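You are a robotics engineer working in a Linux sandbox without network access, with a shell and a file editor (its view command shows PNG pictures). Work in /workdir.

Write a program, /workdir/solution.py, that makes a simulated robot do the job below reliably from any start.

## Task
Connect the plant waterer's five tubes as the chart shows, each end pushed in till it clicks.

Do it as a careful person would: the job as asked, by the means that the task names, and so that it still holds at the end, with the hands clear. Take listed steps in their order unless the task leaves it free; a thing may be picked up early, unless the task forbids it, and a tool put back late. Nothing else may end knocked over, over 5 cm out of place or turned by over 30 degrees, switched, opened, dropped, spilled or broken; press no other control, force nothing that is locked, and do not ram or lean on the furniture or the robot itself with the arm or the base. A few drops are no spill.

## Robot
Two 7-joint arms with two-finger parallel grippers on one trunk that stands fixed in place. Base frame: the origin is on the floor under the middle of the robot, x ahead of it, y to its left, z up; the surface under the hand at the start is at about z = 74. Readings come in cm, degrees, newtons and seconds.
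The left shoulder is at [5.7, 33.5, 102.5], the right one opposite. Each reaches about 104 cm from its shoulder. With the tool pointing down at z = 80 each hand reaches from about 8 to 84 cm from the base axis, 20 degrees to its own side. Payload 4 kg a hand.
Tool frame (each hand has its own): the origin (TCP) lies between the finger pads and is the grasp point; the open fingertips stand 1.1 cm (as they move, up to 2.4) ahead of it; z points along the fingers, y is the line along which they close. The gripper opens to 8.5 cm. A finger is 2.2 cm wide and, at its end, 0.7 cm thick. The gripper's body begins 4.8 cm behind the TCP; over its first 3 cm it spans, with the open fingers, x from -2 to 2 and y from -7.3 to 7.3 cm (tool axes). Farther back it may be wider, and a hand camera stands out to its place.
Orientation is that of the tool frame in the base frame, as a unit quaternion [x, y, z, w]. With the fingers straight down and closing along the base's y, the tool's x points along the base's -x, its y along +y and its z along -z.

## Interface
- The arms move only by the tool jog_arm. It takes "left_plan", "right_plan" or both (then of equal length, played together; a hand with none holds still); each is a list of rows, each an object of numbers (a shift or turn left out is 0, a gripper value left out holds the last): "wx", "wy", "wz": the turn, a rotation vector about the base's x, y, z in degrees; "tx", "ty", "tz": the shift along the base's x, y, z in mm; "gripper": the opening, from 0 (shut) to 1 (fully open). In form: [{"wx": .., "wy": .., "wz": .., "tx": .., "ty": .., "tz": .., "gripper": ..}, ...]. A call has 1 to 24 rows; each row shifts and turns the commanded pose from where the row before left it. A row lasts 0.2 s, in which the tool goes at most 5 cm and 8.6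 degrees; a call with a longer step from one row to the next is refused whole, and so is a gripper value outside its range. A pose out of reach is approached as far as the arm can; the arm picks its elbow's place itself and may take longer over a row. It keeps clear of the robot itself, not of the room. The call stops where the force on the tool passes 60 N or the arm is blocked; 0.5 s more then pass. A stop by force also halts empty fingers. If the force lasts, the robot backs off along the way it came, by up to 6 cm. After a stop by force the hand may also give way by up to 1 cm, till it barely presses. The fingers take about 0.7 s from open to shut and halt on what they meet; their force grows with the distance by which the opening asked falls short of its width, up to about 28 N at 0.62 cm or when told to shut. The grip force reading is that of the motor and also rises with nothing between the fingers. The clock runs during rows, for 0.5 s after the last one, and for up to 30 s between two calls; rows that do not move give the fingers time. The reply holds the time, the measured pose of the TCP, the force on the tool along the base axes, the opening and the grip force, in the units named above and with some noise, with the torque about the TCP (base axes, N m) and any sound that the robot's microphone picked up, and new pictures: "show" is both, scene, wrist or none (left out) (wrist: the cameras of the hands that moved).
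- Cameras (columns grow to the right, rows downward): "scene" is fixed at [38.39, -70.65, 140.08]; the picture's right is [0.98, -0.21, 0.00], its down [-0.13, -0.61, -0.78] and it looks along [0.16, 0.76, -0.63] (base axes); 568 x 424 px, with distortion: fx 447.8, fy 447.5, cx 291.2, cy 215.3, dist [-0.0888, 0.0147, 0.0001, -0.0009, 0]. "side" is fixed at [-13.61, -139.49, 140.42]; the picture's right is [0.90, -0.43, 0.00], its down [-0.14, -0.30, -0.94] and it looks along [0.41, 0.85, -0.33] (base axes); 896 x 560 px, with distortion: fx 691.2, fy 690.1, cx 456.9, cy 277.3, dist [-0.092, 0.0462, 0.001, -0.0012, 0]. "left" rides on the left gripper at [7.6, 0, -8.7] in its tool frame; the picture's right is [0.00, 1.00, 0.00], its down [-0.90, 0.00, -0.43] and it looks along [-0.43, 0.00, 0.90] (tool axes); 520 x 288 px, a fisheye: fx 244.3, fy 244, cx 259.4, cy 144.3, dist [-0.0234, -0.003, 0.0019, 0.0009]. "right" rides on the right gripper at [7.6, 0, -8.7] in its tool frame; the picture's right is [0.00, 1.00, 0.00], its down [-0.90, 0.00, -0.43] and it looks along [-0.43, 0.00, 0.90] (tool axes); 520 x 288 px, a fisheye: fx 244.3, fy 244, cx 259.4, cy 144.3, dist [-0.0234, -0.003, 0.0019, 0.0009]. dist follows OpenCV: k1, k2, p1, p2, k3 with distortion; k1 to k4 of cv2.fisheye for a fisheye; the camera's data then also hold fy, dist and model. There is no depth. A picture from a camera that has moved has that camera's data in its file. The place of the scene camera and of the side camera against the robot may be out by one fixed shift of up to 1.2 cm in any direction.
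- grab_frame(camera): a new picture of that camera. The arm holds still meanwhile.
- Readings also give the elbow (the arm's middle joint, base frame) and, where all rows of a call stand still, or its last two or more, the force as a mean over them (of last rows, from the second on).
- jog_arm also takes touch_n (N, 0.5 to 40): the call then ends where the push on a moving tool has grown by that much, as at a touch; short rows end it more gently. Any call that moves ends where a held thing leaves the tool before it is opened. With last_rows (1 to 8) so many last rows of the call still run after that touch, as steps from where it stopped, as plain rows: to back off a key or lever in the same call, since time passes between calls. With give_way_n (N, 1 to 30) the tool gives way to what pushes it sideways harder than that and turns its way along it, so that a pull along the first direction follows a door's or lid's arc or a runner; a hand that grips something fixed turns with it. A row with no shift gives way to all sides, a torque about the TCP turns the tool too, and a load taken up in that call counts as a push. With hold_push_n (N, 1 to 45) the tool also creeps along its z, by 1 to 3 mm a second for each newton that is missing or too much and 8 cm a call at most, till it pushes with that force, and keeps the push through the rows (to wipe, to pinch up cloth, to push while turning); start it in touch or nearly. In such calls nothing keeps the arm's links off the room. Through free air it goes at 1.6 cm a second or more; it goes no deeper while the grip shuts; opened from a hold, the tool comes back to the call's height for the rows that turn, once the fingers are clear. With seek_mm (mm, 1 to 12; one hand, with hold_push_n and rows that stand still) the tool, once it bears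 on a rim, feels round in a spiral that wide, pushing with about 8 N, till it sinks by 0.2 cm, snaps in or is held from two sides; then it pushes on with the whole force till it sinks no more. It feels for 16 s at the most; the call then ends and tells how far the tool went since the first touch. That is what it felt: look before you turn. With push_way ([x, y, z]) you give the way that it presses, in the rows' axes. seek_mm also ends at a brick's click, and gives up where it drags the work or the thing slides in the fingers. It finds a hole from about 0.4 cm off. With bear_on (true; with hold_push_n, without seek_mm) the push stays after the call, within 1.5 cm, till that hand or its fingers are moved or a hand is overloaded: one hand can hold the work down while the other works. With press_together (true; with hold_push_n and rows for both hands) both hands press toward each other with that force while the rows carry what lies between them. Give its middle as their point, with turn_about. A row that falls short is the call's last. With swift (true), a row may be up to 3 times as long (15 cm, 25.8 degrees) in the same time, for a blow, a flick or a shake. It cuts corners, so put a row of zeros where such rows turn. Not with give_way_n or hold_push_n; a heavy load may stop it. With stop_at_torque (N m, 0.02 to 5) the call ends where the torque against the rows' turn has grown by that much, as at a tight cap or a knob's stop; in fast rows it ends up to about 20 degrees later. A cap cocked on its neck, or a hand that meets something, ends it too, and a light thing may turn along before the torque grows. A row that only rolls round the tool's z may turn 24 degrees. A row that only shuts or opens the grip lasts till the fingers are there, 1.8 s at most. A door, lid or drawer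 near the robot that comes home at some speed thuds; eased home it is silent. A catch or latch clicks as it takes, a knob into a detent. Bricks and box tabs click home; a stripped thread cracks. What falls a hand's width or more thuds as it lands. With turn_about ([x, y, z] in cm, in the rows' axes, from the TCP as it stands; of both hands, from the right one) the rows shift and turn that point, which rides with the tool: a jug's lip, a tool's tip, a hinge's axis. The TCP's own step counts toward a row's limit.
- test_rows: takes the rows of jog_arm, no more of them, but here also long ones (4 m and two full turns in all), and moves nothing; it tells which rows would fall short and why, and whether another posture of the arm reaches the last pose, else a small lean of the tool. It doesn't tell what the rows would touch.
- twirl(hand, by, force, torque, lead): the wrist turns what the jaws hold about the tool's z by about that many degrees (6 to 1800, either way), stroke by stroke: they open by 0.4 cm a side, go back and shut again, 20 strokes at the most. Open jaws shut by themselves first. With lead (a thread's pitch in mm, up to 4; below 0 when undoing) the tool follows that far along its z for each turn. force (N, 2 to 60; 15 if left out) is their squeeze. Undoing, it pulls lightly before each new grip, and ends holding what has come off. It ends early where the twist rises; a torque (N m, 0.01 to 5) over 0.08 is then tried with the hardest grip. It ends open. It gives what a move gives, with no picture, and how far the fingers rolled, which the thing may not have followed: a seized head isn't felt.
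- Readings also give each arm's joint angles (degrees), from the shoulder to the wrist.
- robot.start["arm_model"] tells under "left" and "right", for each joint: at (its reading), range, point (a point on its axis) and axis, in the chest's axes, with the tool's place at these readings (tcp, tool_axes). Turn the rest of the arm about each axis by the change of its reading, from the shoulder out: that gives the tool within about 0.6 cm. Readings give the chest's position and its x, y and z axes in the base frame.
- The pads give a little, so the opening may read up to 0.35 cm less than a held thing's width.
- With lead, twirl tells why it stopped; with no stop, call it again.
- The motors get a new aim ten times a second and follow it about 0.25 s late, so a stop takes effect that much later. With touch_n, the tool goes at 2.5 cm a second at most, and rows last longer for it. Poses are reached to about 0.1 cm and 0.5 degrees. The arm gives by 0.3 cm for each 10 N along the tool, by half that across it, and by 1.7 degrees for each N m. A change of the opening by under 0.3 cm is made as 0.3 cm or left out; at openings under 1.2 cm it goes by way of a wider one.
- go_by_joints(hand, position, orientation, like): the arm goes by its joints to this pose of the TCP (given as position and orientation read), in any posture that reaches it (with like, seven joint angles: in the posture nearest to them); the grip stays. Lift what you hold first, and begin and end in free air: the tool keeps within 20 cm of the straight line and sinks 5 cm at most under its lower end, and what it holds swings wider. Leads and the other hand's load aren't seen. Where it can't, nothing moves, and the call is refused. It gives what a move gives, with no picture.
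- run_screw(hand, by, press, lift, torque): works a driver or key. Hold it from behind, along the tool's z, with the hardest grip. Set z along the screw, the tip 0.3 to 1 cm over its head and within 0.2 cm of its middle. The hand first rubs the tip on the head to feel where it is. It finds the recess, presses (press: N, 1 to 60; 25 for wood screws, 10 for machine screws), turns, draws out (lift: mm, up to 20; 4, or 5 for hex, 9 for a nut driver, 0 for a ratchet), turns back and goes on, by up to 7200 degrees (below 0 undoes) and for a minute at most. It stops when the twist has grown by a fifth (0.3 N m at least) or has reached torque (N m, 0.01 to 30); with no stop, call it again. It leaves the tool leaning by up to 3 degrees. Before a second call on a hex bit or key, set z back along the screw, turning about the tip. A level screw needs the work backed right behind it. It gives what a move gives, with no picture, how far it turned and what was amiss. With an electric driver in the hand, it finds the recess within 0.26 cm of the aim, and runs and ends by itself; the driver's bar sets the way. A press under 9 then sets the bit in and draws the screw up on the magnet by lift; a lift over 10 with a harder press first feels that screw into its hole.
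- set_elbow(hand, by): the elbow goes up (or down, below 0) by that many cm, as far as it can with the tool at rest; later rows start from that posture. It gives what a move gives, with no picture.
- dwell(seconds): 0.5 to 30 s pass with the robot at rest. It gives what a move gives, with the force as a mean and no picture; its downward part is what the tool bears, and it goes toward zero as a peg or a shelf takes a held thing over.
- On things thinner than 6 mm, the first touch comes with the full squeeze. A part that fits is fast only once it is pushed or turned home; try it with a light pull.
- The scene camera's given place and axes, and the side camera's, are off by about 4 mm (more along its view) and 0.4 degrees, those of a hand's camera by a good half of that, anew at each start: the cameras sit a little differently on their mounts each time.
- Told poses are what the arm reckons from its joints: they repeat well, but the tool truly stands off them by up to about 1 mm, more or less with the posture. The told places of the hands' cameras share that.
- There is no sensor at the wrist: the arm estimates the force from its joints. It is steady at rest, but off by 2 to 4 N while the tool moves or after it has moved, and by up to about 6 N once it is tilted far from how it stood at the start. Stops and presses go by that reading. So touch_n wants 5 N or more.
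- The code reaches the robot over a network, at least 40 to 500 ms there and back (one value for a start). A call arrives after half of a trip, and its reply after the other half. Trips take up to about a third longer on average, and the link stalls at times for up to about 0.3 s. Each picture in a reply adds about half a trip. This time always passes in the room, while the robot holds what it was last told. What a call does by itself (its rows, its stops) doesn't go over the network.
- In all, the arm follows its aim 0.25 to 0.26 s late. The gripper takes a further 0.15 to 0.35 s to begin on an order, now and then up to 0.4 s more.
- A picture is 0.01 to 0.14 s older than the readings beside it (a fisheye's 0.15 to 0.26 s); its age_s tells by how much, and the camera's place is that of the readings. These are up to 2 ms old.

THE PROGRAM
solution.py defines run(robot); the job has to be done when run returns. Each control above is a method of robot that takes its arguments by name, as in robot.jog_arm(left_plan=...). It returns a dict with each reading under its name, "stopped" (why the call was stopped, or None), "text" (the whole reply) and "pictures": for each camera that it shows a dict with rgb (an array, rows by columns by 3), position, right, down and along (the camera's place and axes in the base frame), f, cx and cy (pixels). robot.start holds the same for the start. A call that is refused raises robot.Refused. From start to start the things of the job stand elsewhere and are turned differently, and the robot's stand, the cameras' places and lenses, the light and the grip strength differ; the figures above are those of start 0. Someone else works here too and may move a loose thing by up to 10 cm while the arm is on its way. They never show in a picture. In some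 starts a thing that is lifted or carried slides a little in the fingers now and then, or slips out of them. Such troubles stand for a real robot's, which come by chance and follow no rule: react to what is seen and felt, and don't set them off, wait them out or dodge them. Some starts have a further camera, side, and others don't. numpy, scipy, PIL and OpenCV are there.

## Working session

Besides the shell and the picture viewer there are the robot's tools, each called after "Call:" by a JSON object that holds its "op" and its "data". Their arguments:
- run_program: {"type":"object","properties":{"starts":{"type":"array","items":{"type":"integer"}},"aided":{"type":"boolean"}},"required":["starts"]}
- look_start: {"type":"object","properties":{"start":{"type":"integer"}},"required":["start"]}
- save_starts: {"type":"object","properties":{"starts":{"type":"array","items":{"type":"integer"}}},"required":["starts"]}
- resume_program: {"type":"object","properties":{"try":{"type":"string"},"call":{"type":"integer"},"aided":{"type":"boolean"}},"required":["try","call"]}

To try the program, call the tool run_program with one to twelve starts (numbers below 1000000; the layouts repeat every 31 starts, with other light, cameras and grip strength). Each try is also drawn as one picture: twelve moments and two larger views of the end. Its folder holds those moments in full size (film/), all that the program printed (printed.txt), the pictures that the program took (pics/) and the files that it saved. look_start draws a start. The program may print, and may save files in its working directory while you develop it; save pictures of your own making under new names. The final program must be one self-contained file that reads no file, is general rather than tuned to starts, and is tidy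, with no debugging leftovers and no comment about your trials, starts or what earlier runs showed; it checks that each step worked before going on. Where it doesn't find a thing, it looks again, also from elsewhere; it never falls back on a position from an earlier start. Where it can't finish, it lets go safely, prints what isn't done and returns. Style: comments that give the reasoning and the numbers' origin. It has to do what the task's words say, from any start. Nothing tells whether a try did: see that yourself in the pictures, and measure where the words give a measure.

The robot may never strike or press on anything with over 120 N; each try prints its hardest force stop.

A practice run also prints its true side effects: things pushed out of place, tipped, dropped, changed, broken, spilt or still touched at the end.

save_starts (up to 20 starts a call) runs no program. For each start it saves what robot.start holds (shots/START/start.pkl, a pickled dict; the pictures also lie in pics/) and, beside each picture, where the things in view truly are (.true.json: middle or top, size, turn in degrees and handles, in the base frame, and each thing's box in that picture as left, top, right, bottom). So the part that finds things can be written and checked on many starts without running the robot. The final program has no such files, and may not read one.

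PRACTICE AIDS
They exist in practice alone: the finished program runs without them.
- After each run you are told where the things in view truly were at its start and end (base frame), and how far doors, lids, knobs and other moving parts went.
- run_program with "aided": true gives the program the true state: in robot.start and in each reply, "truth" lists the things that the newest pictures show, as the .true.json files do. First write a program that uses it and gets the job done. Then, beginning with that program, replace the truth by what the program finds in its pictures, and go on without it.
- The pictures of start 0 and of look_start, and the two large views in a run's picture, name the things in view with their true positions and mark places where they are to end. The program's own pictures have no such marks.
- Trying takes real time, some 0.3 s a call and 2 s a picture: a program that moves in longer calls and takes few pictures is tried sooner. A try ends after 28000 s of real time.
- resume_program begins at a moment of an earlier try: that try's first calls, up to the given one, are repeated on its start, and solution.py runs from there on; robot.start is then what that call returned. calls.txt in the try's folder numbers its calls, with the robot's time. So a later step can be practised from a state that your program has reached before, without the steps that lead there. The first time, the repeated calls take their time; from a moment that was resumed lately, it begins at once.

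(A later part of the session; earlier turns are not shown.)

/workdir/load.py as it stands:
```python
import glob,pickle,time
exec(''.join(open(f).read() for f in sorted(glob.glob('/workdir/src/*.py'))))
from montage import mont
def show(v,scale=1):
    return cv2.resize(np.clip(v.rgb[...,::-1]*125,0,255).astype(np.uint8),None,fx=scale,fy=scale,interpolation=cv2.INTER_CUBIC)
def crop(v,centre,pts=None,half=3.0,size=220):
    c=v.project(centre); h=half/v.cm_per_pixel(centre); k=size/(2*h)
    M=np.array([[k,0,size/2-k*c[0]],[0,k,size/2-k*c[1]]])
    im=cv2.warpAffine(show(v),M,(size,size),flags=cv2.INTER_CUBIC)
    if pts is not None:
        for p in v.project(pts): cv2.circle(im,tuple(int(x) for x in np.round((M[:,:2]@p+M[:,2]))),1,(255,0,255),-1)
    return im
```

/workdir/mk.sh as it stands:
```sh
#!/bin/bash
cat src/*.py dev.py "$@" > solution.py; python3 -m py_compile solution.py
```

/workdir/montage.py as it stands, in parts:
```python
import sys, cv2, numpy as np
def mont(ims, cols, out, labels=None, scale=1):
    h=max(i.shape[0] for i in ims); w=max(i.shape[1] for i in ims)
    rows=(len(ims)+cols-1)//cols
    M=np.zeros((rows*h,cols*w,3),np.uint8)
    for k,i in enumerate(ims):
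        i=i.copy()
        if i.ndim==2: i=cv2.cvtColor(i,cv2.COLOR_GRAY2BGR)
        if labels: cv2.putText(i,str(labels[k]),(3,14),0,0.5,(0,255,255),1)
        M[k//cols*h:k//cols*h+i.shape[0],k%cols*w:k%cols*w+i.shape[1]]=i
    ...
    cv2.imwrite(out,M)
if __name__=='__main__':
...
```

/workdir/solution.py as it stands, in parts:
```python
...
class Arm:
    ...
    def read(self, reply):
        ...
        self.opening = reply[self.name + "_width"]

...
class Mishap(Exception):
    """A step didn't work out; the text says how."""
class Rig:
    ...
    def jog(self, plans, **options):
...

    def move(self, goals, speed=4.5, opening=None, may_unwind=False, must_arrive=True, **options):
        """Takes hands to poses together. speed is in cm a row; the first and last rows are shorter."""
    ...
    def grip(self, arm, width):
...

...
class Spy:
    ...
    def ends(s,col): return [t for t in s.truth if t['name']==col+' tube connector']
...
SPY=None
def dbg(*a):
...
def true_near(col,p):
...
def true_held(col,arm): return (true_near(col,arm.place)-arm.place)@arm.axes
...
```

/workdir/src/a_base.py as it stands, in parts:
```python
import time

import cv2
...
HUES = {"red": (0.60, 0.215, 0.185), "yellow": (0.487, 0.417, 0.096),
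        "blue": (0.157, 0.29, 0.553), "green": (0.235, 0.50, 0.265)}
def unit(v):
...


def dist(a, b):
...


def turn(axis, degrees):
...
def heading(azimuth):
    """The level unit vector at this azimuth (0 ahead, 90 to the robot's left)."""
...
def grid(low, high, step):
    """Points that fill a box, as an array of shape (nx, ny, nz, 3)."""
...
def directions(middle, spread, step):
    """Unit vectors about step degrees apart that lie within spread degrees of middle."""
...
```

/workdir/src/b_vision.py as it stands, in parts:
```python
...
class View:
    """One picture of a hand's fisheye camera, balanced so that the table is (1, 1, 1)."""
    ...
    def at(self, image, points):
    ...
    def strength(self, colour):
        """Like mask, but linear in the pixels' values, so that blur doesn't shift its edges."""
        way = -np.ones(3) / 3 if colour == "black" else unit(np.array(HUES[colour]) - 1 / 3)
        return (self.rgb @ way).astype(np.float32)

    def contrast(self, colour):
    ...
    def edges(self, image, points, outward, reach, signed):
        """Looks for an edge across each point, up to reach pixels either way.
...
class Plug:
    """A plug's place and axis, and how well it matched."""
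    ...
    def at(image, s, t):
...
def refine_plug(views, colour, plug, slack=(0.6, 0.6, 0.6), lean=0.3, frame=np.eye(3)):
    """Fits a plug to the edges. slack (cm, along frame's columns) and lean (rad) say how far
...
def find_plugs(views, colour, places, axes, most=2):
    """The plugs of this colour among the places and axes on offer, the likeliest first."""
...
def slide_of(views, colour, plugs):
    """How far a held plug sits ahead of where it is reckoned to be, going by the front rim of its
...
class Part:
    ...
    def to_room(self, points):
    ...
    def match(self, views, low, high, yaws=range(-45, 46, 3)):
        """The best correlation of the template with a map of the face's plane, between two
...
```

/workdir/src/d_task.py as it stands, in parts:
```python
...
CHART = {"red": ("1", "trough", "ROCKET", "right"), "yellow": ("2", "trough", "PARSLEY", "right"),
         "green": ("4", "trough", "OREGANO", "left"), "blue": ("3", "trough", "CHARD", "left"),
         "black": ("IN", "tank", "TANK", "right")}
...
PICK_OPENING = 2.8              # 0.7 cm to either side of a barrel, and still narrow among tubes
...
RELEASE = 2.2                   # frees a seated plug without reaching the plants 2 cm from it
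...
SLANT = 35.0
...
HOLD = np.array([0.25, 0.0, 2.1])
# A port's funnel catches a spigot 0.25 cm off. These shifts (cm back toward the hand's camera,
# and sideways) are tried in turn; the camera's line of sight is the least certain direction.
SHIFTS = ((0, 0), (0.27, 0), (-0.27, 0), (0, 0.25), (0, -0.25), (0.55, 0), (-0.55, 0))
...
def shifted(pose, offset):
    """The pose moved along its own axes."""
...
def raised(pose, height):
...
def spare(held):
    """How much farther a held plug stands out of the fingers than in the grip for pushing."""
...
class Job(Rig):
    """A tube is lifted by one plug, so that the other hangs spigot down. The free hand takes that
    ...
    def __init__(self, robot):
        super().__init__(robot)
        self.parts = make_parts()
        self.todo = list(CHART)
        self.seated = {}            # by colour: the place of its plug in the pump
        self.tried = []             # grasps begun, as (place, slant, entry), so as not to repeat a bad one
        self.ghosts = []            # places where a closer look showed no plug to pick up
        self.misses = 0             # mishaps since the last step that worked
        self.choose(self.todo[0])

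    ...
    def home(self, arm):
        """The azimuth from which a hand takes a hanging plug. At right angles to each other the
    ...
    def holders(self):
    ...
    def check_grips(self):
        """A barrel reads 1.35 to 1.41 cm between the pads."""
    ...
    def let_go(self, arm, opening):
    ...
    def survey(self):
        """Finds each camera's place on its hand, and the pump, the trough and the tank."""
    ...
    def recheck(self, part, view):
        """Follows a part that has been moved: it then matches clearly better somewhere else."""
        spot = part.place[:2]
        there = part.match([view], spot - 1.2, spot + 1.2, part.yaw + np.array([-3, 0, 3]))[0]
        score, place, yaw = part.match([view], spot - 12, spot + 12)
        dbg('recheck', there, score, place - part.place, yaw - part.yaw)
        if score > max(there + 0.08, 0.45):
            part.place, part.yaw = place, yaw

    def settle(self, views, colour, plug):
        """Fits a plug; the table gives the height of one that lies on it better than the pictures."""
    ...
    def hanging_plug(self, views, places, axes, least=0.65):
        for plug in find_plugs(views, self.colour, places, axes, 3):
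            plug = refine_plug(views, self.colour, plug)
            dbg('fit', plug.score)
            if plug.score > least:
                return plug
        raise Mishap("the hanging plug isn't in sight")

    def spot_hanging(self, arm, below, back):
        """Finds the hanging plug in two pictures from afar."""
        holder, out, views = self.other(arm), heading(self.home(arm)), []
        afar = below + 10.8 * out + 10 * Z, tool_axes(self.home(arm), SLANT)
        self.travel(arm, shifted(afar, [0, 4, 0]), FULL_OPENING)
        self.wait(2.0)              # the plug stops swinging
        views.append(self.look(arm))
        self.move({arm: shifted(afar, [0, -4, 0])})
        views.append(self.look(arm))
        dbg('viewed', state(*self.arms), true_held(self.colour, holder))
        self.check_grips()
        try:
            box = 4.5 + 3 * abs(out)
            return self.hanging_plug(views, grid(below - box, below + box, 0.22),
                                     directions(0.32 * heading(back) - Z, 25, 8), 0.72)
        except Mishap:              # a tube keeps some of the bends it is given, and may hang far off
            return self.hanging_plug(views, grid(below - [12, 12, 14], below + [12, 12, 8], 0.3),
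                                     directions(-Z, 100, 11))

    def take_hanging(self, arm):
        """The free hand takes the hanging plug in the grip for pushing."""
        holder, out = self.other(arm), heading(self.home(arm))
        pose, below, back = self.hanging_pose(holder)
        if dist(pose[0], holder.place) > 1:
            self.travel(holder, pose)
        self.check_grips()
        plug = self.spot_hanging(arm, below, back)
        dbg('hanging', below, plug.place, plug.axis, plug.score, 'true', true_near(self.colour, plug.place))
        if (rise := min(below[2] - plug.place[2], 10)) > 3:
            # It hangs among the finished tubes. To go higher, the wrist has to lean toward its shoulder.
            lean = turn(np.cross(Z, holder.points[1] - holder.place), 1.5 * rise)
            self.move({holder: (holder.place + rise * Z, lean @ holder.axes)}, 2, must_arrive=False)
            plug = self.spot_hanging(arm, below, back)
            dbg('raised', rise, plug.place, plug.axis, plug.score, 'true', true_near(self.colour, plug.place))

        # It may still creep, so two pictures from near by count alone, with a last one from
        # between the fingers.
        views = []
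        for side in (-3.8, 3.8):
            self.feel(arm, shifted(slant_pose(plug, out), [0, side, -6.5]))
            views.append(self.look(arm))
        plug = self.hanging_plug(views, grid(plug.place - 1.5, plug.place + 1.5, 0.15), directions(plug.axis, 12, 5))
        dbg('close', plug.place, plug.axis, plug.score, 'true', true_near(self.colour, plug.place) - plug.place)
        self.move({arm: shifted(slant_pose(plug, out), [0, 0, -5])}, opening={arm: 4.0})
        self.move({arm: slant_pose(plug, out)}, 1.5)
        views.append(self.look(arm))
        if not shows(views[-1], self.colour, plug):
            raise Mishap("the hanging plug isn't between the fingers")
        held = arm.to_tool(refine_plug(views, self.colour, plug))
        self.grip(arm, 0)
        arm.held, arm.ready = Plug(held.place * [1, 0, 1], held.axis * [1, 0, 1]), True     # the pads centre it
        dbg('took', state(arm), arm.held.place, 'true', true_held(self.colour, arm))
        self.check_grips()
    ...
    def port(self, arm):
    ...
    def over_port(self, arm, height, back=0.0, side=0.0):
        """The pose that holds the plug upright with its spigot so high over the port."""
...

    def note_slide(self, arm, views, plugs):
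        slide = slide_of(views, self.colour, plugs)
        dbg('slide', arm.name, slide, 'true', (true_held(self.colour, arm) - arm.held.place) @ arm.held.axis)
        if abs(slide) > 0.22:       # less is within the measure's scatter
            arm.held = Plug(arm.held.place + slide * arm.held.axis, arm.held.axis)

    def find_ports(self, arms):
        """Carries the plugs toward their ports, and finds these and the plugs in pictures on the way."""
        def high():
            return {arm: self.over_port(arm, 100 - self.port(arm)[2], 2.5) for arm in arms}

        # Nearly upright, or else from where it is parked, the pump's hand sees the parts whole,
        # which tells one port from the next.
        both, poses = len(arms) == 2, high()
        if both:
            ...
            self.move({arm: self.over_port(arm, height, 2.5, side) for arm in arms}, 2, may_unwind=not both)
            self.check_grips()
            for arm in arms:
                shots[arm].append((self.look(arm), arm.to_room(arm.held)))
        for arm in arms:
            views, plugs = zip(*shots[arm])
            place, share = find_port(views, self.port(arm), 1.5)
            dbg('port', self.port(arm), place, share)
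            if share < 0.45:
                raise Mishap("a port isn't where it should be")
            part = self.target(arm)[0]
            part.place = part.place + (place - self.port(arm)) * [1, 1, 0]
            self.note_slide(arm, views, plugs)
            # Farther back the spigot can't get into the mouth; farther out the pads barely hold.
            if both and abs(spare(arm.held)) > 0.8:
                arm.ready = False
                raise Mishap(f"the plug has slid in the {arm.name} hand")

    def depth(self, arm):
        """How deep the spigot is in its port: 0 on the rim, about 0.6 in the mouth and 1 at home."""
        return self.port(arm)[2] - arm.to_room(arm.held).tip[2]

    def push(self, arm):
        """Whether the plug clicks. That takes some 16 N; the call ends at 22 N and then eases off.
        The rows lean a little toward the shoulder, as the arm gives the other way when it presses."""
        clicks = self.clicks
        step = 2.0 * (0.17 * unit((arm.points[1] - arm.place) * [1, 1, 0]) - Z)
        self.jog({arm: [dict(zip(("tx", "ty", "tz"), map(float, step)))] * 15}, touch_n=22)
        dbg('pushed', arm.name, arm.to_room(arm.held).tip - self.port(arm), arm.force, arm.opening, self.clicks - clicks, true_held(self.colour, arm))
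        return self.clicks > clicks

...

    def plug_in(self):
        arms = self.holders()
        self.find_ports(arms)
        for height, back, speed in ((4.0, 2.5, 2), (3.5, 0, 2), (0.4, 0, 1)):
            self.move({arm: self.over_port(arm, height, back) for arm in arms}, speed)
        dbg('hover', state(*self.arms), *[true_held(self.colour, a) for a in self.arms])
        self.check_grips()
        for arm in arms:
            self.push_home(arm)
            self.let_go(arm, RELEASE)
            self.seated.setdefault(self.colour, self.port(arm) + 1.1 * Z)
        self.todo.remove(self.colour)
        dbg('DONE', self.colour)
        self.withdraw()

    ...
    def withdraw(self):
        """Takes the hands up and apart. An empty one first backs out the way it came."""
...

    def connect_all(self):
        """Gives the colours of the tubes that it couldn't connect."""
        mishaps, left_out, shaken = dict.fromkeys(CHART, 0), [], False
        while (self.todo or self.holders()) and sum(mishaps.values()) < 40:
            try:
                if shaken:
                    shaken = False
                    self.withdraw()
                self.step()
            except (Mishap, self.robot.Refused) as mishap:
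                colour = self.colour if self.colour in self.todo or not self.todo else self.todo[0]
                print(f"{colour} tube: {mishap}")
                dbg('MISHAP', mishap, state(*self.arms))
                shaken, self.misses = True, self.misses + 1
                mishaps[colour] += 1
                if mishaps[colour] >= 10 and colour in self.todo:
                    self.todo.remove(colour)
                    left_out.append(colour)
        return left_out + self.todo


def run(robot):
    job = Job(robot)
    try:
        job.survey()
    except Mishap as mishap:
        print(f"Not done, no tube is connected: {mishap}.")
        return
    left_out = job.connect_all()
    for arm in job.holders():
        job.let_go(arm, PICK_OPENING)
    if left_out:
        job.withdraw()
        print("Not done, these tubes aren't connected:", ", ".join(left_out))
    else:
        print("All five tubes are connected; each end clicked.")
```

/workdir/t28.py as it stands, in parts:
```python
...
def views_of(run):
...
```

View /workdir/tmp/a.png

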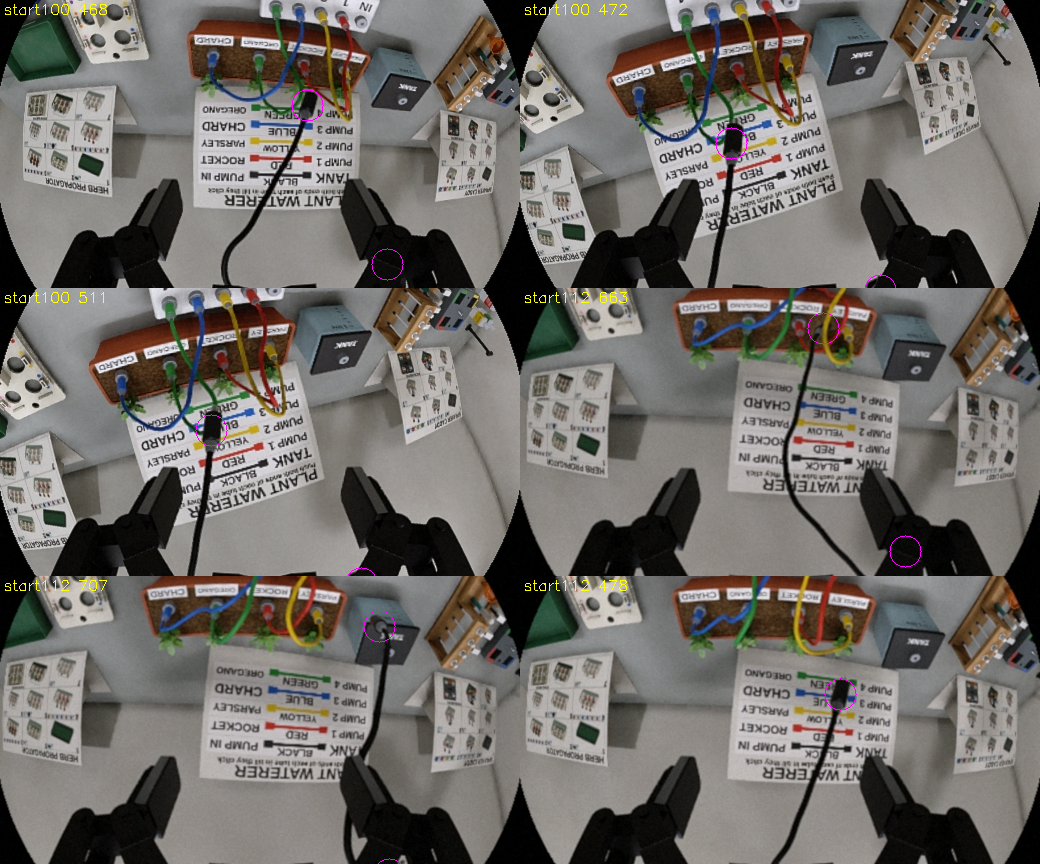

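```bash
cd /workdir && cat > t53.py <<'EOF'
# collects the close views of hanging plugs, with the truth
from t28 import *
out=[]
for d in sorted(glob.glob('runs/01[5-9]_*')+glob.glob('runs/02*_*')):
    run=d[5:]
    try: log,txt,V=views_of(run)
    except Exception as e: continue
    L=txt.split('\n'); ks=sorted(V)
    for i,l in enumerate(L):
        m=re.match(r'\[(\d+) \d+s\] (?:hanging \[.*?\]|raised \S+) \[(.*?)\] \[(.*?)\] (\S+) true \[(.*?)\]',l)
        if not m or 'nan' in l: continue
        j=int(m[1]); nxt=[k for k in ks if k>j][:3]
        if len(nxt)<3 or nxt[1]-j>6: continue
        vs=[V[k]() for k in nxt]
        if nxt[2]-nxt[1]>3 or abs(vs[2].opening-4)>0.5: vs=vs[:2]
        p=np.array(m[2].split(),float)
        T=[t for t in vs[1].truth if 'connector' in t['name']]
        if not T: continue
        t=min(T,key=lambda t:dist(t['centre'],p)); col=t['name'].split()[0]
        if col!='black' or dist(t['centre'],p)>1.2: continue
        out.append((run,j,col,vs[0].hand,Plug(p,np.array(m[3].split(),float)),np.array(t['centre']),t['tilt'],[{k:v for k,v in x.__dict__.items()} for x in vs],[V[k]().__dict__ for k in [k for k in ks if k<=j][-2:]]))
pickle.dump([(a,b,c,d,(e.place,e.axis),f,g,h,i) for a,b,c,d,e,f,g,h,i in out],open('tmp/black.pkl','wb')); print(len(out))
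EOF
python3 t53.py; cat > t54.py <<'EOF'
from load import *
import sys
np.set_printoptions(precision=2,suppress=True,linewidth=200)
D=pickle.load(open('tmp/black.pkl','rb'))
def mk(d):
    v=View.__new__(View); v.__dict__=dict(d); v.masks={}; return v
if __name__=='__main__':
    ims=[];L=[]
    for run,j,col,hand,(p,a),t,tilt,vs,far in D:
        if hand!='right' or len(ims)>=24: continue
        v=mk(vs[0]); g=v.rgb.max(-1); side=unit(np.cross(a,t-v.eye))
        core=v.at(g,np.array([t+s*a+u*side for s in np.linspace(-.8,.8,5) for u in np.linspace(-.5,.5,7)]))
        ims.append(crop(v,t,None,3.0,170)); L.append(f'{run[9:]} {np.percentile(core,25):.2f} {np.percentile(core,90):.2f}')
    mont(ims,6,'tmp/a.png',L,1)
EOF
python3 t54.py
```

```text
43
```

View /workdir/tmp/a.png

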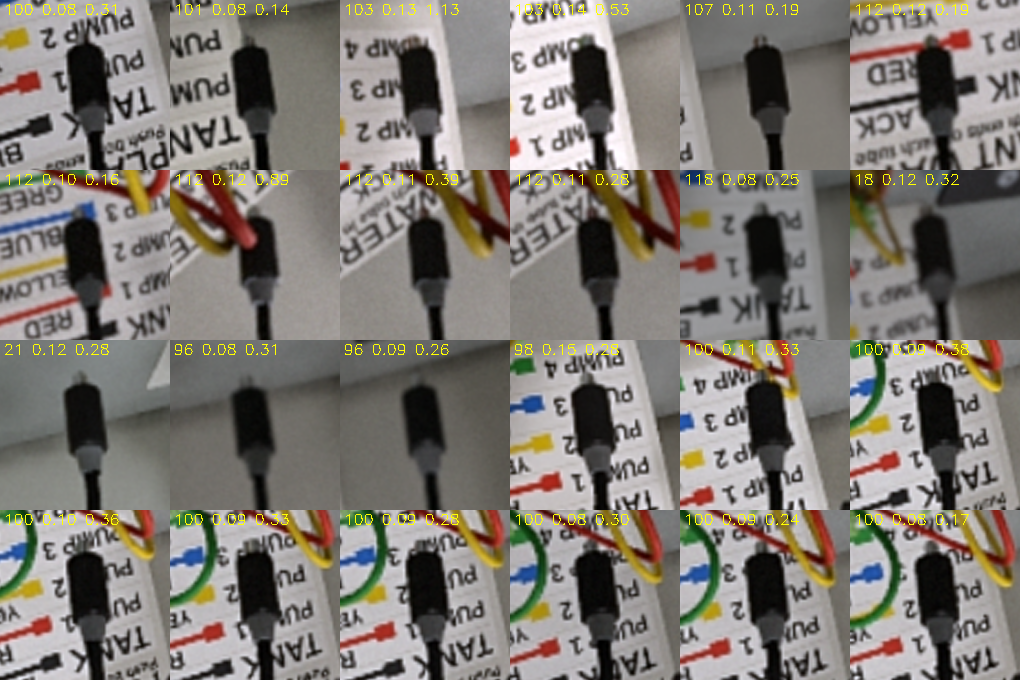

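```bash
cd /workdir && cat > t55.py <<'EOF'
from t54 import *
import load
VAR={'lin':lambda g:-g,'sqrt':lambda g:-np.sqrt(g+0.02),'log':lambda g:-np.log(g+0.1)/2,'clip.6':lambda g:-np.minimum(g,.6),'clip.9':lambda g:-np.minimum(g,.9),'soft':lambda g:-np.tanh(g/0.6)}
for name,f in VAR.items():
    load.View.strength=lambda s,c,f=f: f(np.maximum(s.rgb.mean(-1),0)).astype(np.float32)
    E=[]
    for run,j,col,hand,(p,a),t,tilt,vs,far in D:
        vs=[mk(v) for v in vs]
        c=[refine_plug(vs[:2],col,q) for q in find_plugs(vs[:2],col,grid(p-1.5,p+1.5,0.15),directions(a,12,5),1)]
        if not c: E.append([0,9,9,9]); continue
        q=c[0]; q3=refine_plug(vs,col,q); e=q3.place-t
        E.append([q.score,dist(q.place,t),e@q3.axis,np.linalg.norm(e-e@q3.axis*q3.axis)])
    E=np.array(E); print(name,'share',np.sort(E[:,0])[:6],'err2',np.sort(E[:,1])[-5:],'along',np.sort(abs(E[:,2]))[-5:],'mean %.2f sd %.2f'%(E[:,2].mean(),E[:,2].std()),'across',np.sort(E[:,3])[-4:],'%.2f'%E[:,3].mean())
EOF
python3 t55.py
```

```text
lin share [0.59 0.59 0.61 0.69 0.73 0.75] err2 [0.27 0.3  0.41 0.64 0.68] along [0.22 0.26 0.43 0.63 0.66] mean 0.05 sd 0.17 across [0.18 0.19 0.19 0.23] 0.11
sqrt share [0.61 0.69 0.7  0.78 0.81 0.83] err2 [0.23 0.24 0.27 0.34 0.67] along [0.12 0.14 0.14 0.25 0.69] mean 0.02 sd 0.13 across [0.18 0.18 0.19 0.22] 0.11
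log share [0.66 0.7  0.81 0.86 0.86 0.86] err2 [0.23 0.23 0.25 0.26 0.36] along [0.12 0.12 0.14 0.14 0.24] mean 0.01 sd 0.08 across [0.18 0.18 0.19 0.21] 0.11
clip.6 share [0.78 0.83 0.83 0.86 0.86 0.86] err2 [0.23 0.23 0.25 0.25 0.27] along [0.12 0.12 0.13 0.15 0.23] mean 0.00 sd 0.08 across [0.19 0.2  0.21 0.22] 0.11
clip.9 share [0.69 0.75 0.77 0.81 0.81 0.81] err2 [0.23 0.24 0.24 0.26 0.31] along [0.12 0.12 0.13 0.14 0.24] mean 0.00 sd 0.08 across [0.18 0.2  0.2  0.21] 0.11
soft share [0.81 0.84 0.86 0.86 0.88 0.88] err2 [0.23 0.23 0.23 0.25 0.25] along [0.12 0.12 0.14 0.14 0.23] mean 0.00 sd 0.08 across [0.18 0.19 0.2  0.21] 0.11
```

```bash
cd /workdir && cat > t56.py <<'EOF'
# black plugs on the table: fits from the true place, for each strength
from t28 import *
import load
S=[]
for d in sorted(glob.glob('runs/017_*')+glob.glob('runs/02[345]_*')):
    log,txt,V=views_of(d[5:]); ks=sorted(V); L=txt.split('\n')
    for i,l in enumerate(L):
        m=re.match(r'\[(\d+) \d+s\] near .*?\[(.*?)\] \[(.*?)\] \[(.*?)\] (\S+) true \[(.*?)\]',l)
        if not m or 'nan' in l: continue
        j=int(m[1]); vs=[V[k]() for k in [k for k in ks if k<=j][-3:]]; t=np.array(m[6].split(),float)
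        if any(x['name']=='black tube connector' and dist(x['centre'],t)<0.1 for x in vs[-1].truth): S.append((d[5:],vs,t,np.array(m[2].split(),float),np.array(m[4].split(),float)))
print(len(S))
for name,f in {'lin':lambda g:-g,'soft':lambda g:-np.tanh(g/0.6),'soft.8':lambda g:-np.tanh(g/0.8)}.items():
    load.View.strength=lambda s,c,f=f: f(np.maximum(s.rgb.mean(-1),0)).astype(np.float32)
    E=[]
    for run,vs,t,p,a in S:
        q2=Job.settle(None,vs[:2],'black',Plug(p+[.1,.1,0],a)); q=Job.settle(None,vs,'black',q2); e=q.place-t
        E.append([q2.score,q.score,e@q.axis,np.linalg.norm(e-e@q.axis*q.axis)])
    E=np.array(E); print(name,np.sort(E[:,0])[:5],np.sort(E[:,1])[:5],'along %.2f sd %.2f'%(E[:,2].mean(),E[:,2].std()),'across',np.sort(E[:,3])[-4:])
EOF
python3 t56.py
```

```text
26
lin [0.47 0.92 0.98 1.   1.  ] [0.41 0.81 0.89 0.94 0.95] along -0.71 sd 2.59 across [ 0.15  0.15  0.31 18.67]
soft [0.44 0.91 0.98 1.   1.  ] [0.42 0.83 0.86 0.89 0.94] along -0.71 sd 2.59 across [ 0.15  0.16  0.32 18.49]
soft.8 [0.44 0.92 1.   1.   1.  ] [0.42 0.84 0.86 0.93 0.94] along -0.71 sd 2.57 across [ 0.15  0.15  0.32 18.6 ]
```

```bash
cd /workdir && python3 - <<'EOF'
import re,glob,numpy as np
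R=[]
for f in glob.glob('runs/01[5-9]_*/printed.txt')+glob.glob('runs/02*/printed.txt'):
    for m in re.finditer(r'(\[\d+) \d+s\] port \[(.*?)\] \[(.*?)\] ([0-9.]+)',open(f).read()):
        o=np.linalg.norm((np.array(m[2].split(),float)-np.array(m[3].split(),float))[:2]); R.append((round(float(m[4])-0.2*o,2),float(m[4]),round(o,2),f[5:17],m[1]))
print(len(R)); [print(r) for r in sorted(R)[:9]]
s=open('src/b_vision.py').read()
def rep(a,b):
    global s
    assert s.count(a)==1,(s.count(a),a)
    s=s.replace(a,b)
rep('''        """Like mask, but linear in the pixels' values, so that blur doesn't shift its edges."""
        way = -np.ones(3) / 3 if colour == "black" else unit(np.array(HUES[colour]) - 1 / 3)
        return (self.rgb @ way).astype(np.float32)
''','''        """Like mask, but linear in the pixels' values, so that blur doesn't shift its edges. For
        black it levels off above mid grey, or the chart's print would outweigh the plug before it."""
        if colour == "black":
            return -np.tanh(self.rgb.mean(-1) / 0.6)
        return (self.rgb @ unit(np.array(HUES[colour]) - 1 / 3)).astype(np.float32)
''')
open('src/b_vision.py','w').write(s)
s=open('src/d_task.py').read()
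rep('''            if plug.score > least:
                return plug
        raise Mishap("the hanging plug isn't in sight")
''','''            if plug.score > least:
                return plug
        return None
''')
a=s.index('        try:\n            box = 4.5'); b=s.index('    def take_hanging')
s=s[:a]+'''        # A tube keeps some of the bends it is given, so one that was handled may hang far off.
        box = 4.5 + 3 * abs(out)
        usual = grid(below - box, below + box, 0.22), directions(0.32 * heading(back) - Z, 25, 8)
        wide = grid(below - [12, 12, 14], below + [12, 12, 8], 0.3), directions(-Z, 100, 11)
        return self.hanging_plug(views, *usual, 0.72) or self.hanging_plug(views, *wide)

'''+s[b:]
a=s.index("        dbg('hanging', below"); b=s.index('        # It may still creep')
s=s[:a]+'''        dbg('hanging', below, *(plug and (plug.place, plug.axis, plug.score, 'true', true_near(self.colour, plug.place)) or ()))
        if (rise := min(below[2] - plug.place[2], 10) if plug else 8) > 3:
            # It hangs among the finished tubes. To go higher, the wrist has to lean toward its shoulder.
            lean = turn(np.cross(Z, holder.points[1] - holder.place), 1.5 * rise)
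            self.move({holder: (holder.place + rise * Z, lean @ holder.axes)}, 2, must_arrive=False)
            plug = self.spot_hanging(arm, below, back)
            dbg('raised', rise, *(plug and (plug.place, plug.axis, plug.score, 'true', true_near(self.colour, plug.place)) or ()))
        if not plug:
            raise Mishap("the hanging plug isn't in sight")

'''+s[b:]
rep('''directions(plug.axis, 12, 5))
''','''directions(plug.axis, 12, 5))
        if not plug:
            raise Mishap("the hanging plug has moved")
''')
rep('''        if score > max(there + 0.08, 0.45):''','''        if score > max(there + (0.02 if score > 0.62 else 0.08), 0.45):''')
rep('''        """Follows a part that has been moved: it then matches clearly better somewhere else."""''','''        """Follows a part that has been moved: it then matches better somewhere else. Chance
        matches reach 0.6, so such a one has to be clearly better."""''')
rep('''            if share < 0.45:
''','''            if share < 0.5 + 0.2 * dist(place[:2], self.port(arm)[:2]):     # a port has 0.7 or more
''')
rep('''            self.note_slide(arm, views, plugs)
''','''            slide = slide_of(views, self.colour, plugs)
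            dbg('slide', arm.name, slide, 'true', (true_held(self.colour, arm) - arm.held.place) @ arm.held.axis)
            if abs(slide) > 0.22:   # less is within the measure's scatter
                arm.held = Plug(arm.held.place + slide * arm.held.axis, arm.held.axis)
''')
a=s.index('    def note_slide'); b=s.index('    def find_ports')
s=s[:a]+s[b:]
a=s.index('    def push(self, arm'); b=s.index('    def plug_in(self)')
s=s[:a]+'''    def push(self, arm, force):
        """One push, which eases off once it has reached the force. The rows lean a little toward
        the shoulder, as the arm gives the other way when it presses."""
        step = 2.0 * (0.17 * unit((arm.points[1] - arm.place) * [1, 1, 0]) - Z)
        self.jog({arm: [dict(zip(("tx", "ty", "tz"), map(float, step)))] * 16}, touch_n=force)
        dbg('pushed', arm.name, arm.to_room(arm.held).tip - self.port(arm), arm.force, arm.opening, self.clicks, true_held(self.colour, arm))

    def regrip(self, arm):
        """Takes a plug anew while it stands in the port's mouth. One that doesn't stand there
        gets away, and is then taken again as it hangs."""
        self.let_go(arm, RELEASE)
        arm.held = Plug(HOLD, turn(Y, SLANT) @ Z)
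        self.move({arm: raised(arm.pose, arm.place[2] + self.depth(arm) - IN_MOUTH)}, 0.5, must_arrive=False)
        self.grip(arm, 0)
        dbg('regrip', arm.held.place, true_held(self.colour, arm), [(e['centre'], e['tilt']) for e in SPY.ends(self.colour)])
        self.check_grips()

    def push_home(self, arm):
        """Pushes till the plug clicks, which takes some 16 N, and tells whether it did.

        A plug that bears on the rim or jams aslant is eased up and shifted. Once in the mouth it
        is never pulled out, for it sticks there hard enough to lift the pump.
        """
        clicks = self.clicks
        for attempt, (back, side) in enumerate(SHIFTS):
            if attempt:
                dbg('shift', back, side)
                self.move({arm: self.over_port(arm, min(0.25 - self.depth(arm), 0.3), back, side)}, 0.5,
                          must_arrive=False)
            for again in (False, True):
                if self.clicks == clicks:
                    self.push(arm, 22 if attempt < 2 else 28)
                if self.clicks > clicks:
                    return True
                self.check_grips()
                # With the plug too far back in the fingers, their tips meet the port before it is home.
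                bottomed = self.depth(arm) - spare(arm.held) > 1.1
                if again or not (bottomed or self.depth(arm) > 0.35 and attempt in (2, 4, 6)):
                    break
                self.regrip(arm)
        if self.depth(arm) > 0.35:
            return False
        arm.ready = self.colour in self.seated      # if it can, it takes the plug anew
        raise Mishap("the plug doesn't go into its port")

'''+s[b:]
rep('''            self.push_home(arm)
''','''            if not self.push_home(arm):
                self.undone[self.colour] = "has an end that didn't click"
''')
rep('''        self.misses = 0             # mishaps''','''        self.undone = {}            # by colour: what is amiss with a tube that was given up
        self.misses = 0             # mishaps''')
rep('''# A port's funnel catches''','''IN_MOUTH = 0.65                 # how deep a spigot goes into its port before the catch
# A port's funnel catches''')
rep('''"""How deep the spigot is in its port: 0 on the rim, about 0.6 in the mouth and 1 at home."""''','''"""How deep the spigot is in its port: 0 on the rim and 1 at home."""''')
a=s.index('    def connect_all(self)')
s=s[:a]+'''    def connect_all(self):
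        mishaps, shaken = dict.fromkeys(CHART, 0), False
        while (self.todo or self.holders()) and sum(mishaps.values()) < 60:
            try:
                if shaken:
                    shaken = False
                    self.withdraw()
                self.step()
            except (Mishap, self.robot.Refused) as mishap:
                colour = self.colour if self.colour in self.todo or self.holders() or not self.todo else self.todo[0]
                print(f"{colour} tube: {mishap}")
                dbg('MISHAP', mishap, state(*self.arms))
                shaken, self.misses = True, self.misses + 1
                mishaps[colour] += 1
                if mishaps[colour] >= 10 and colour in self.todo:
                    self.todo.remove(colour)
                    self.undone[colour] = "is in the pump only" if colour in self.seated else "isn't connected"
        self.undone.update(dict.fromkeys(self.todo, "isn't connected"))
        if shaken or self.holders():
            for arm in self.holders():
                self.let_go(arm, PICK_OPENING)
            with contextlib.suppress(Mishap, self.robot.Refused):
                self.withdraw()


def run(robot):
    job = Job(robot)
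    try:
        job.survey()
    except Mishap as mishap:
        print(f"Not done, no tube is connected: {mishap}.")
        return
    job.connect_all()
    for colour, state in job.undone.items():
        print(f"Not done: the {colour} tube {state}.")
    if not job.undone:
        print("All five tubes are connected; each end clicked.")
'''
s=s.replace("for colour, state in job.undone.items():\n        print(f\"Not done: the {colour} tube {state}.\")","for colour, fault in job.undone.items():\n        print(f\"Not done: the {colour} tube {fault}.\")")
open('src/d_task.py','w').write(s)
s=open('src/a_base.py').read()
rep('import time\n','import contextlib\nimport time\n')
open('src/a_base.py','w').write(s)
EOF
./mk.sh && python3 -c "
import solution as s; print(s.turn(s.Y,35)@s.Z)"
```

```text
360
(np.float64(0.16), 0.55, np.float64(1.95), '025_start112', '[586')
(np.float64(0.37), 0.66, np.float64(1.45), '025_start112', '[542')
(np.float64(0.43), 0.65, np.float64(1.08), '025_start112', '[498')
(np.float64(0.58), 0.69, np.float64(0.57), '024_start98/', '[72')
(np.float64(0.59), 0.84, np.float64(1.25), '025_start100', '[700')
(np.float64(0.6), 0.68, np.float64(0.39), '017_start98/', '[504')
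(np.float64(0.6), 0.77, np.float64(0.83), '017_start97/', '[70')
(np.float64(0.6), 0.78, np.float64(0.91), '024_start18/', '[71')
(np.float64(0.6), 0.8, np.float64(0.98), '025_start100', '[647')
[0.57 0.   0.82]
```

```bash
cd /workdir && python3 - <<'EOF'
s=open('src/d_task.py').read()
a='''        self.let_go(arm, RELEASE)
        arm.held = Plug(HOLD, turn(Y, SLANT) @ Z)
'''
b='''        self.grip(arm, RELEASE)
        arm.held = Plug(arm.held.place - spare(arm.held) * arm.held.axis, arm.held.axis)
'''
assert s.count(a)==1
open('src/d_task.py','w').write(s.replace(a,b))
EOF
./mk.sh && echo ok
```

```text
ok
```

Call:
{"op": "run_program", "data": {"starts": [125,127,128,129,131,132,133,134,138,143,149,152]}}

```text
start 125: the program ran to its end; ended at 779 s after 376 calls; force stops 0; side effects: none; picture: runs/026_start125/film.png
truly, at the start (base frame, cm): blue tube middle [40.3, 39.8, 74.4]; blue tube connector middle [49.5, 42.7, 74.7], turned -86.0 degrees; blue tube connector middle [49.8, 38.3, 74.7], turned -86.0 degrees; black tube middle [34.8, 30.2, 74.4]; black tube connector middle [43.5, 34.4, 74.7], turned -77.0 degrees; black tube connector middle [44.5, 30.1, 74.7], turned -77.0 degrees; green tube middle [37.7, 23.8, 74.4]; green tube connector middle [47.0, 26.2, 74.7], turned -89.0 degrees; green tube connector middle [47.1, 21.8, 74.7], turned -89.0 degrees; red tube middle [34.5, -7.0, 74.5]; red tube connector middle [44.1, -4.8, 74.7], turned -89.0 degrees; red tube connector middle [43.8, -9.7, 74.7], turned -93.0 degrees; yellow tube middle [35.6, -10.1, 74.4]; yellow tube connector middle [44.8, -14.1, 74.7], turned -128.0 degrees; yellow tube connector middle [40.0, -19.0, 74.7], turned -139.0 degrees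; dip tube middle [50.2, 50.5, 79.9], turned 90.0 degrees
truly, at the end (base frame, cm): blue tube middle [53.4, -0.2, 90.3]; blue tube connector middle [57.9, -7.6, 82.9], turned 138.0 degrees; blue tube connector middle [47.7, 5.2, 80.7], turned 116.0 degrees; black tube middle [54.4, 22.5, 91.2]; black tube connector middle [61.7, 30.4, 86.3], turned -124.0 degrees; black tube connector middle [47.6, 16.6, 80.7], turned -76.0 degrees; green tube middle [51.7, 0.7, 91.0]; green tube connector middle [47.8, 1.4, 80.7], turned -31.0 degrees; green tube connector middle [57.6, 0.6, 82.9], turned 2.0 degrees; red tube middle [51.5, 11.6, 90.8]; red tube connector middle [57.3, 8.8, 82.9], turned -169.0 degrees; red tube connector middle [47.6, 12.8, 80.7], turned -144.0 degrees; yellow tube middle [51.8, 12.8, 90.9]; yellow tube connector middle [57.0, 16.9, 82.9], turned -172.0 degrees; yellow tube connector middle [47.7, 9.0, 80.7], turned -149.0 degrees; sealed water tank middle [61.3, 30.3, 79.6], turned -79.0 degrees
                                                                                                                                                                                                                                                                                                                                                                                                                                                                                                                                                                                                                                                                                                                                                                                                                                                                                                                                                                                                                                                                                                                                                                                                                                                                                                                                                                                                               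                                                                                                                                                                                                                                                                                                                                                                                                                                                                                                                                                                                                                                                                                                                                                                                                                                                                                                                                                                                                                                                                                                                                                      
real 1849 sim 779.1 calls 376

start 127: the program ran to its end; ended at 893 s after 396 calls; force stops 0; side effects: none; picture: runs/026_start127/film.png
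truly, at the start (base frame, cm): blue tube middle [41.4, 34.6, 74.4]; blue tube connector middle [50.6, 32.0, 74.7], turned -118.0 degrees; blue tube connector middle [49.7, 30.4, 74.7], turned -105.0 degrees; black tube middle [35.9, 22.7, 75.9]; black tube connector middle [45.0, 24.9, 74.9], turned 134.0 degrees; black tube connector middle [44.7, 20.0, 74.7], turned 69.0 degrees; green tube middle [32.7, 15.0, 74.3]; green tube connector middle [42.3, 14.3, 74.7], turned -108.0 degrees; green tube connector middle [41.0, 10.1, 74.7], turned -107.0 degrees; red tube middle [37.9, -22.4, 74.4]; red tube connector middle [45.6, -16.6, 74.7], turned -66.0 degrees; red tube connector middle [47.3, -20.6, 74.7], turned -66.0 degrees; yellow tube middle [43.7, -29.5, 74.4]; yellow tube connector middle [53.3, -28.0, 74.7], turned -94.0 degrees; yellow tube connector middle [53.0, -32.4, 74.7], turned -94.0 degrees; dip tube middle [55.2, 40.5, 79.9], turned 90.0 degrees
truly, at the end (base frame, cm): blue tube middle [56.1, -13.0, 89.9]; blue tube connector middle [62.2, -21.2, 82.9], turned 135.0 degrees; blue tube connector middle [50.5, -5.9, 80.7], turned 120.0 degrees; black tube middle [57.9, 10.1, 91.2]; black tube connector middle [66.9, 16.1, 86.3], turned -136.0 degrees; black tube connector middle [50.1, 5.6, 80.8], turned -94.0 degrees; green tube middle [56.6, -10.1, 90.7]; green tube connector middle [62.3, -13.0, 82.9], turned 139.0 degrees; green tube connector middle [50.6, -9.7, 80.7], turned 117.0 degrees; red tube middle [55.5, -1.2, 90.7]; red tube connector middle [62.3, -4.7, 83.0], turned -174.0 degrees; red tube connector middle [50.3, 1.7, 80.7], turned -144.0 degrees; yellow tube middle [56.2, -0.3, 90.7]; yellow tube connector middle [50.4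, -2.1, 80.7], turned 70.0 degrees; yellow tube connector middle [62.3, 3.4, 82.9], turned 45.0 degrees; dip tube middle [55.2, 40.5, 79.9], turned 90.0 degrees
                                                                                                                                                                                                                                                                                                                                                                                                                                                                                                                                                                                                                                                                                                                                                                                                                                                                                                                                                                                                                                                                                                                                                                                                                                                                                                                                                                                                                                                                                                                                                                                                                                                                                                                                                                                                                                                                                                                                                                                                                                                                                                                                                                                                                                                                                                                               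                                                                                                                                                                                                                                      
real 1975 sim 892.6 calls 396

start 128: the program ran to its end; ended at 759 s after 375 calls; force stops 0; side effects: none; picture: runs/026_start128/film.png
truly, at the start (base frame, cm): blue tube middle [46.2, 33.1, 74.5]; blue tube connector middle [54.5, 38.1, 74.7], turned -71.0 degrees; blue tube connector middle [55.8, 34.0, 74.7], turned -71.0 degrees; black tube middle [42.2, 28.2, 74.4]; black tube connector middle [51.6, 31.2, 74.7], turned -85.0 degrees; black tube connector middle [51.6, 25.5, 74.7], turned -92.0 degrees; green tube middle [36.5, 17.9, 74.4]; green tube connector middle [45.8, 20.7, 74.7], turned -86.0 degrees; green tube connector middle [46.1, 16.3, 74.7], turned -86.0 degrees; red tube middle [38.4, -15.4, 74.4]; red tube connector middle [45.7, -9.3, 74.7], turned -64.0 degrees; red tube connector middle [47.5, -12.3, 74.7], turned -58.0 degrees; yellow tube middle [38.2, -24.5, 74.6]; yellow tube connector middle [46.8, -21.0, 74.7], turned 119.0 degrees; yellow tube connector middle [47.2, -25.0, 74.8], turned 78.0 degrees; drip pump middle [52.0, 3.7, 76.8], turned -86.0 degrees
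truly, at the end (base frame, cm): blue tube middle [59.4, -5.6, 90.2]; blue tube connector middle [64.0, -13.1, 82.9], turned 123.0 degrees; blue tube connector middle [53.5, -0.1, 80.7], turned 110.0 degrees; black tube middle [60.3, 16.9, 91.0]; black tube connector middle [52.8, 11.3, 80.7], turned 66.0 degrees; black tube connector middle [68.0, 25.2, 86.3], turned 29.0 degrees; green tube middle [57.6, -4.7, 91.0]; green tube connector middle [53.7, -3.8, 80.7], turned -27.0 degrees; green tube connector middle [63.5, -4.9, 82.9], turned 3.0 degrees; red tube middle [57.6, 5.0, 90.7]; red tube connector middle [53.0, 7.5, 80.7], turned 70.0 degrees; red tube connector middle [63.1, 3.3, 82.9], turned 49.0 degrees; yellow tube middle [57.5, 6.6, 90.8]; yellow tube connector middle [53.2, 3.8, 80.7], turned 45.0 degrees; yellow tube connector middle [62.6, 11.4, 82.9], turned 6.0 degrees; dip tube middle [55.2, 45.5, 79.9], turned 90.0 degrees
                                                                                                                                                                                                                                                                                                                                                                                                                                                                                                                                                                                                                                                                                                                                                                                                                                                                                                                                                                                                                                                                                                                                                                                                                                                                                                                                                                                                                                                                                             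                                                                                                                                                                                                                                                                                                                                                                                                                                                                                                                                                                                                                                                                                                                                                                                                                                                                                                                                                                                                                                                                        
real 1819 sim 759.4 calls 375

start 129: the program ran to its end; ended at 895 s after 379 calls; force stops 0; side effects: none; picture: runs/026_start129/film.png
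truly, at the start (base frame, cm): blue tube middle [39.2, 32.2, 74.4]; blue tube connector middle [48.7, 33.6, 74.7], turned -95.0 degrees; blue tube connector middle [48.4, 29.2, 74.7], turned -95.0 degrees; black tube middle [36.8, 22.1, 74.4]; black tube connector middle [46.4, 23.5, 74.7], turned -95.0 degrees; black tube connector middle [46.0, 19.1, 74.7], turned -95.0 degrees; green tube middle [38.2, 14.3, 74.4]; green tube connector middle [47.8, 15.8, 74.7], turned -95.0 degrees; green tube connector middle [47.5, 11.4, 74.7], turned -94.0 degrees; red tube middle [35.8, -18.1, 74.4]; red tube connector middle [45.0, -15.2, 74.7], turned -86.0 degrees; red tube connector middle [45.3, -19.6, 74.7], turned -86.0 degrees; yellow tube middle [41.8, -25.6, 74.4]; yellow tube connector middle [51.4, -26.7, 74.7], turned -110.0 degrees; yellow tube connector middle [50.0, -30.8, 74.7], turned -109.0 degrees; sealed water tank middle [57.7, 24.4, 79.6], turned -90.0 degrees
truly, at the end (base frame, cm): blue tube middle [52.3, -9.7, 90.2]; blue tube connector middle [58.7, -15.8, 82.9], turned 139.0 degrees; blue tube connector middle [45.2, -5.8, 80.7], turned 119.0 degrees; black tube middle [51.9, 13.8, 90.4]; black tube connector middle [45.2, 5.6, 80.7], turned 69.0 degrees; black tube connector middle [58.1, 24.4, 86.3], turned 30.0 degrees; green tube middle [50.8, -9.1, 90.7]; green tube connector middle [45.1, -9.6, 80.8], turned -33.0 degrees; green tube connector middle [58.2, -7.6, 82.9], turned 1.0 degrees; red tube middle [50.7, 1.3, 90.8]; red tube connector middle [57.7, 0.6, 82.9], turned -171.0 degrees; red tube connector middle [45.2, 1.8, 80.8], turned -146.0 degrees; yellow tube middle [51.6, 2.0, 90.4]; yellow tube connector middle [45.2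, -2.0, 80.7], turned 65.0 degrees; yellow tube connector middle [57.2, 8.7, 83.0], turned 39.0 degrees; dip tube middle [50.2, 40.5, 79.9], turned 90.0 degrees
                                                                                                                                                                                                                                                                                                                                                                                                                                                                                                                                                                                                                                                                                                                                                                                                                                                                                                                                                                                                                                                                                                                                                                                                                                                                                                                                                                                                                                                                                                                                                                                                                                                                                                                                                                                                                                                                                                                                                                                                                                                                                                                                                                                                                                                                                                                               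                                                                                                                                                                                                                                      
real 2089 sim 894.6 calls 379

start 131: the program ran to its end; ended at 829 s after 376 calls; force stops 0; side effects: none; picture: runs/026_start131/film.png
truly, at the start (base frame, cm): blue tube middle [43.4, 43.5, 74.4]; blue tube connector middle [53.1, 43.5, 74.7], turned -103.0 degrees; blue tube connector middle [52.0, 39.2, 74.7], turned -103.0 degrees; black tube middle [31.5, 31.6, 74.4]; black tube connector middle [41.1, 32.8, 74.7], turned -97.0 degrees; black tube connector middle [40.6, 28.4, 74.7], turned -97.0 degrees; green tube middle [28.8, 6.2, 74.3]; green tube connector middle [36.4, 12.2, 74.7], turned -65.0 degrees; green tube connector middle [38.2, 8.2, 74.7], turned -65.0 degrees; red tube middle [35.3, -3.4, 74.5]; red tube connector middle [44.3, -4.0, 74.9], turned 96.0 degrees; red tube connector middle [43.9, -6.7, 74.7], turned 62.0 degrees; yellow tube middle [37.3, -16.8, 74.4]; yellow tube connector middle [46.6, -18.2, 74.7], turned -112.0 degrees; yellow tube connector middle [45.9, -21.0, 74.7], turned -104.0 degrees; dip tube middle [53.8, 50.5, 79.9], turned 90.0 degrees
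truly, at the end (base frame, cm): blue tube middle [53.3, -2.2, 90.4]; blue tube connector middle [58.1, -9.6, 82.9], turned 129.0 degrees; blue tube connector middle [49.1, 4.2, 80.7], turned 115.0 degrees; black tube middle [55.2, 21.6, 91.3]; black tube connector middle [61.8, 29.7, 86.3], turned -115.0 degrees; black tube connector middle [49.2, 15.7, 80.7], turned -66.0 degrees; green tube middle [53.7, 0.6, 90.9]; green tube connector middle [58.5, -1.4, 82.9], turned 136.0 degrees; green tube connector middle [49.1, 0.5, 80.7], turned 117.0 degrees; red tube middle [52.9, 9.6, 90.7]; red tube connector middle [58.8, 6.8, 83.0], turned -132.0 degrees; red tube connector middle [49.1, 11.8, 80.7], turned -116.0 degrees; yellow tube middle [54.0, 10.6, 90.8]; yellow tube connector middle [49.1, 8.1, 80.7], turned 64.0 degrees; yellow tube connector middle [59.1, 15.0, 82.9], turned 38.0 degrees; sealed water tank middle [61.3, 29.6, 79.6], turned -88.0 degrees
                                                                                                                                                                                                                                                                                                                                                                                                                                                                                                                                                                                                                                                                                                                                                                                                                                                                                                                                                                                                                                                                                                                                                                                                                                                                                                                                                                                                                                                                           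                                                                                                                                                                                                                                                                                                                                                                                                                                                                                                                                                                                                                                                                                                                                                                                                                                                                                                                                                                                                                                                                                          
real 1911 sim 828.5 calls 376

start 132: the program ran to its end; ended at 826 s after 376 calls; force stops 0; side effects: none; picture: runs/026_start132/film.png
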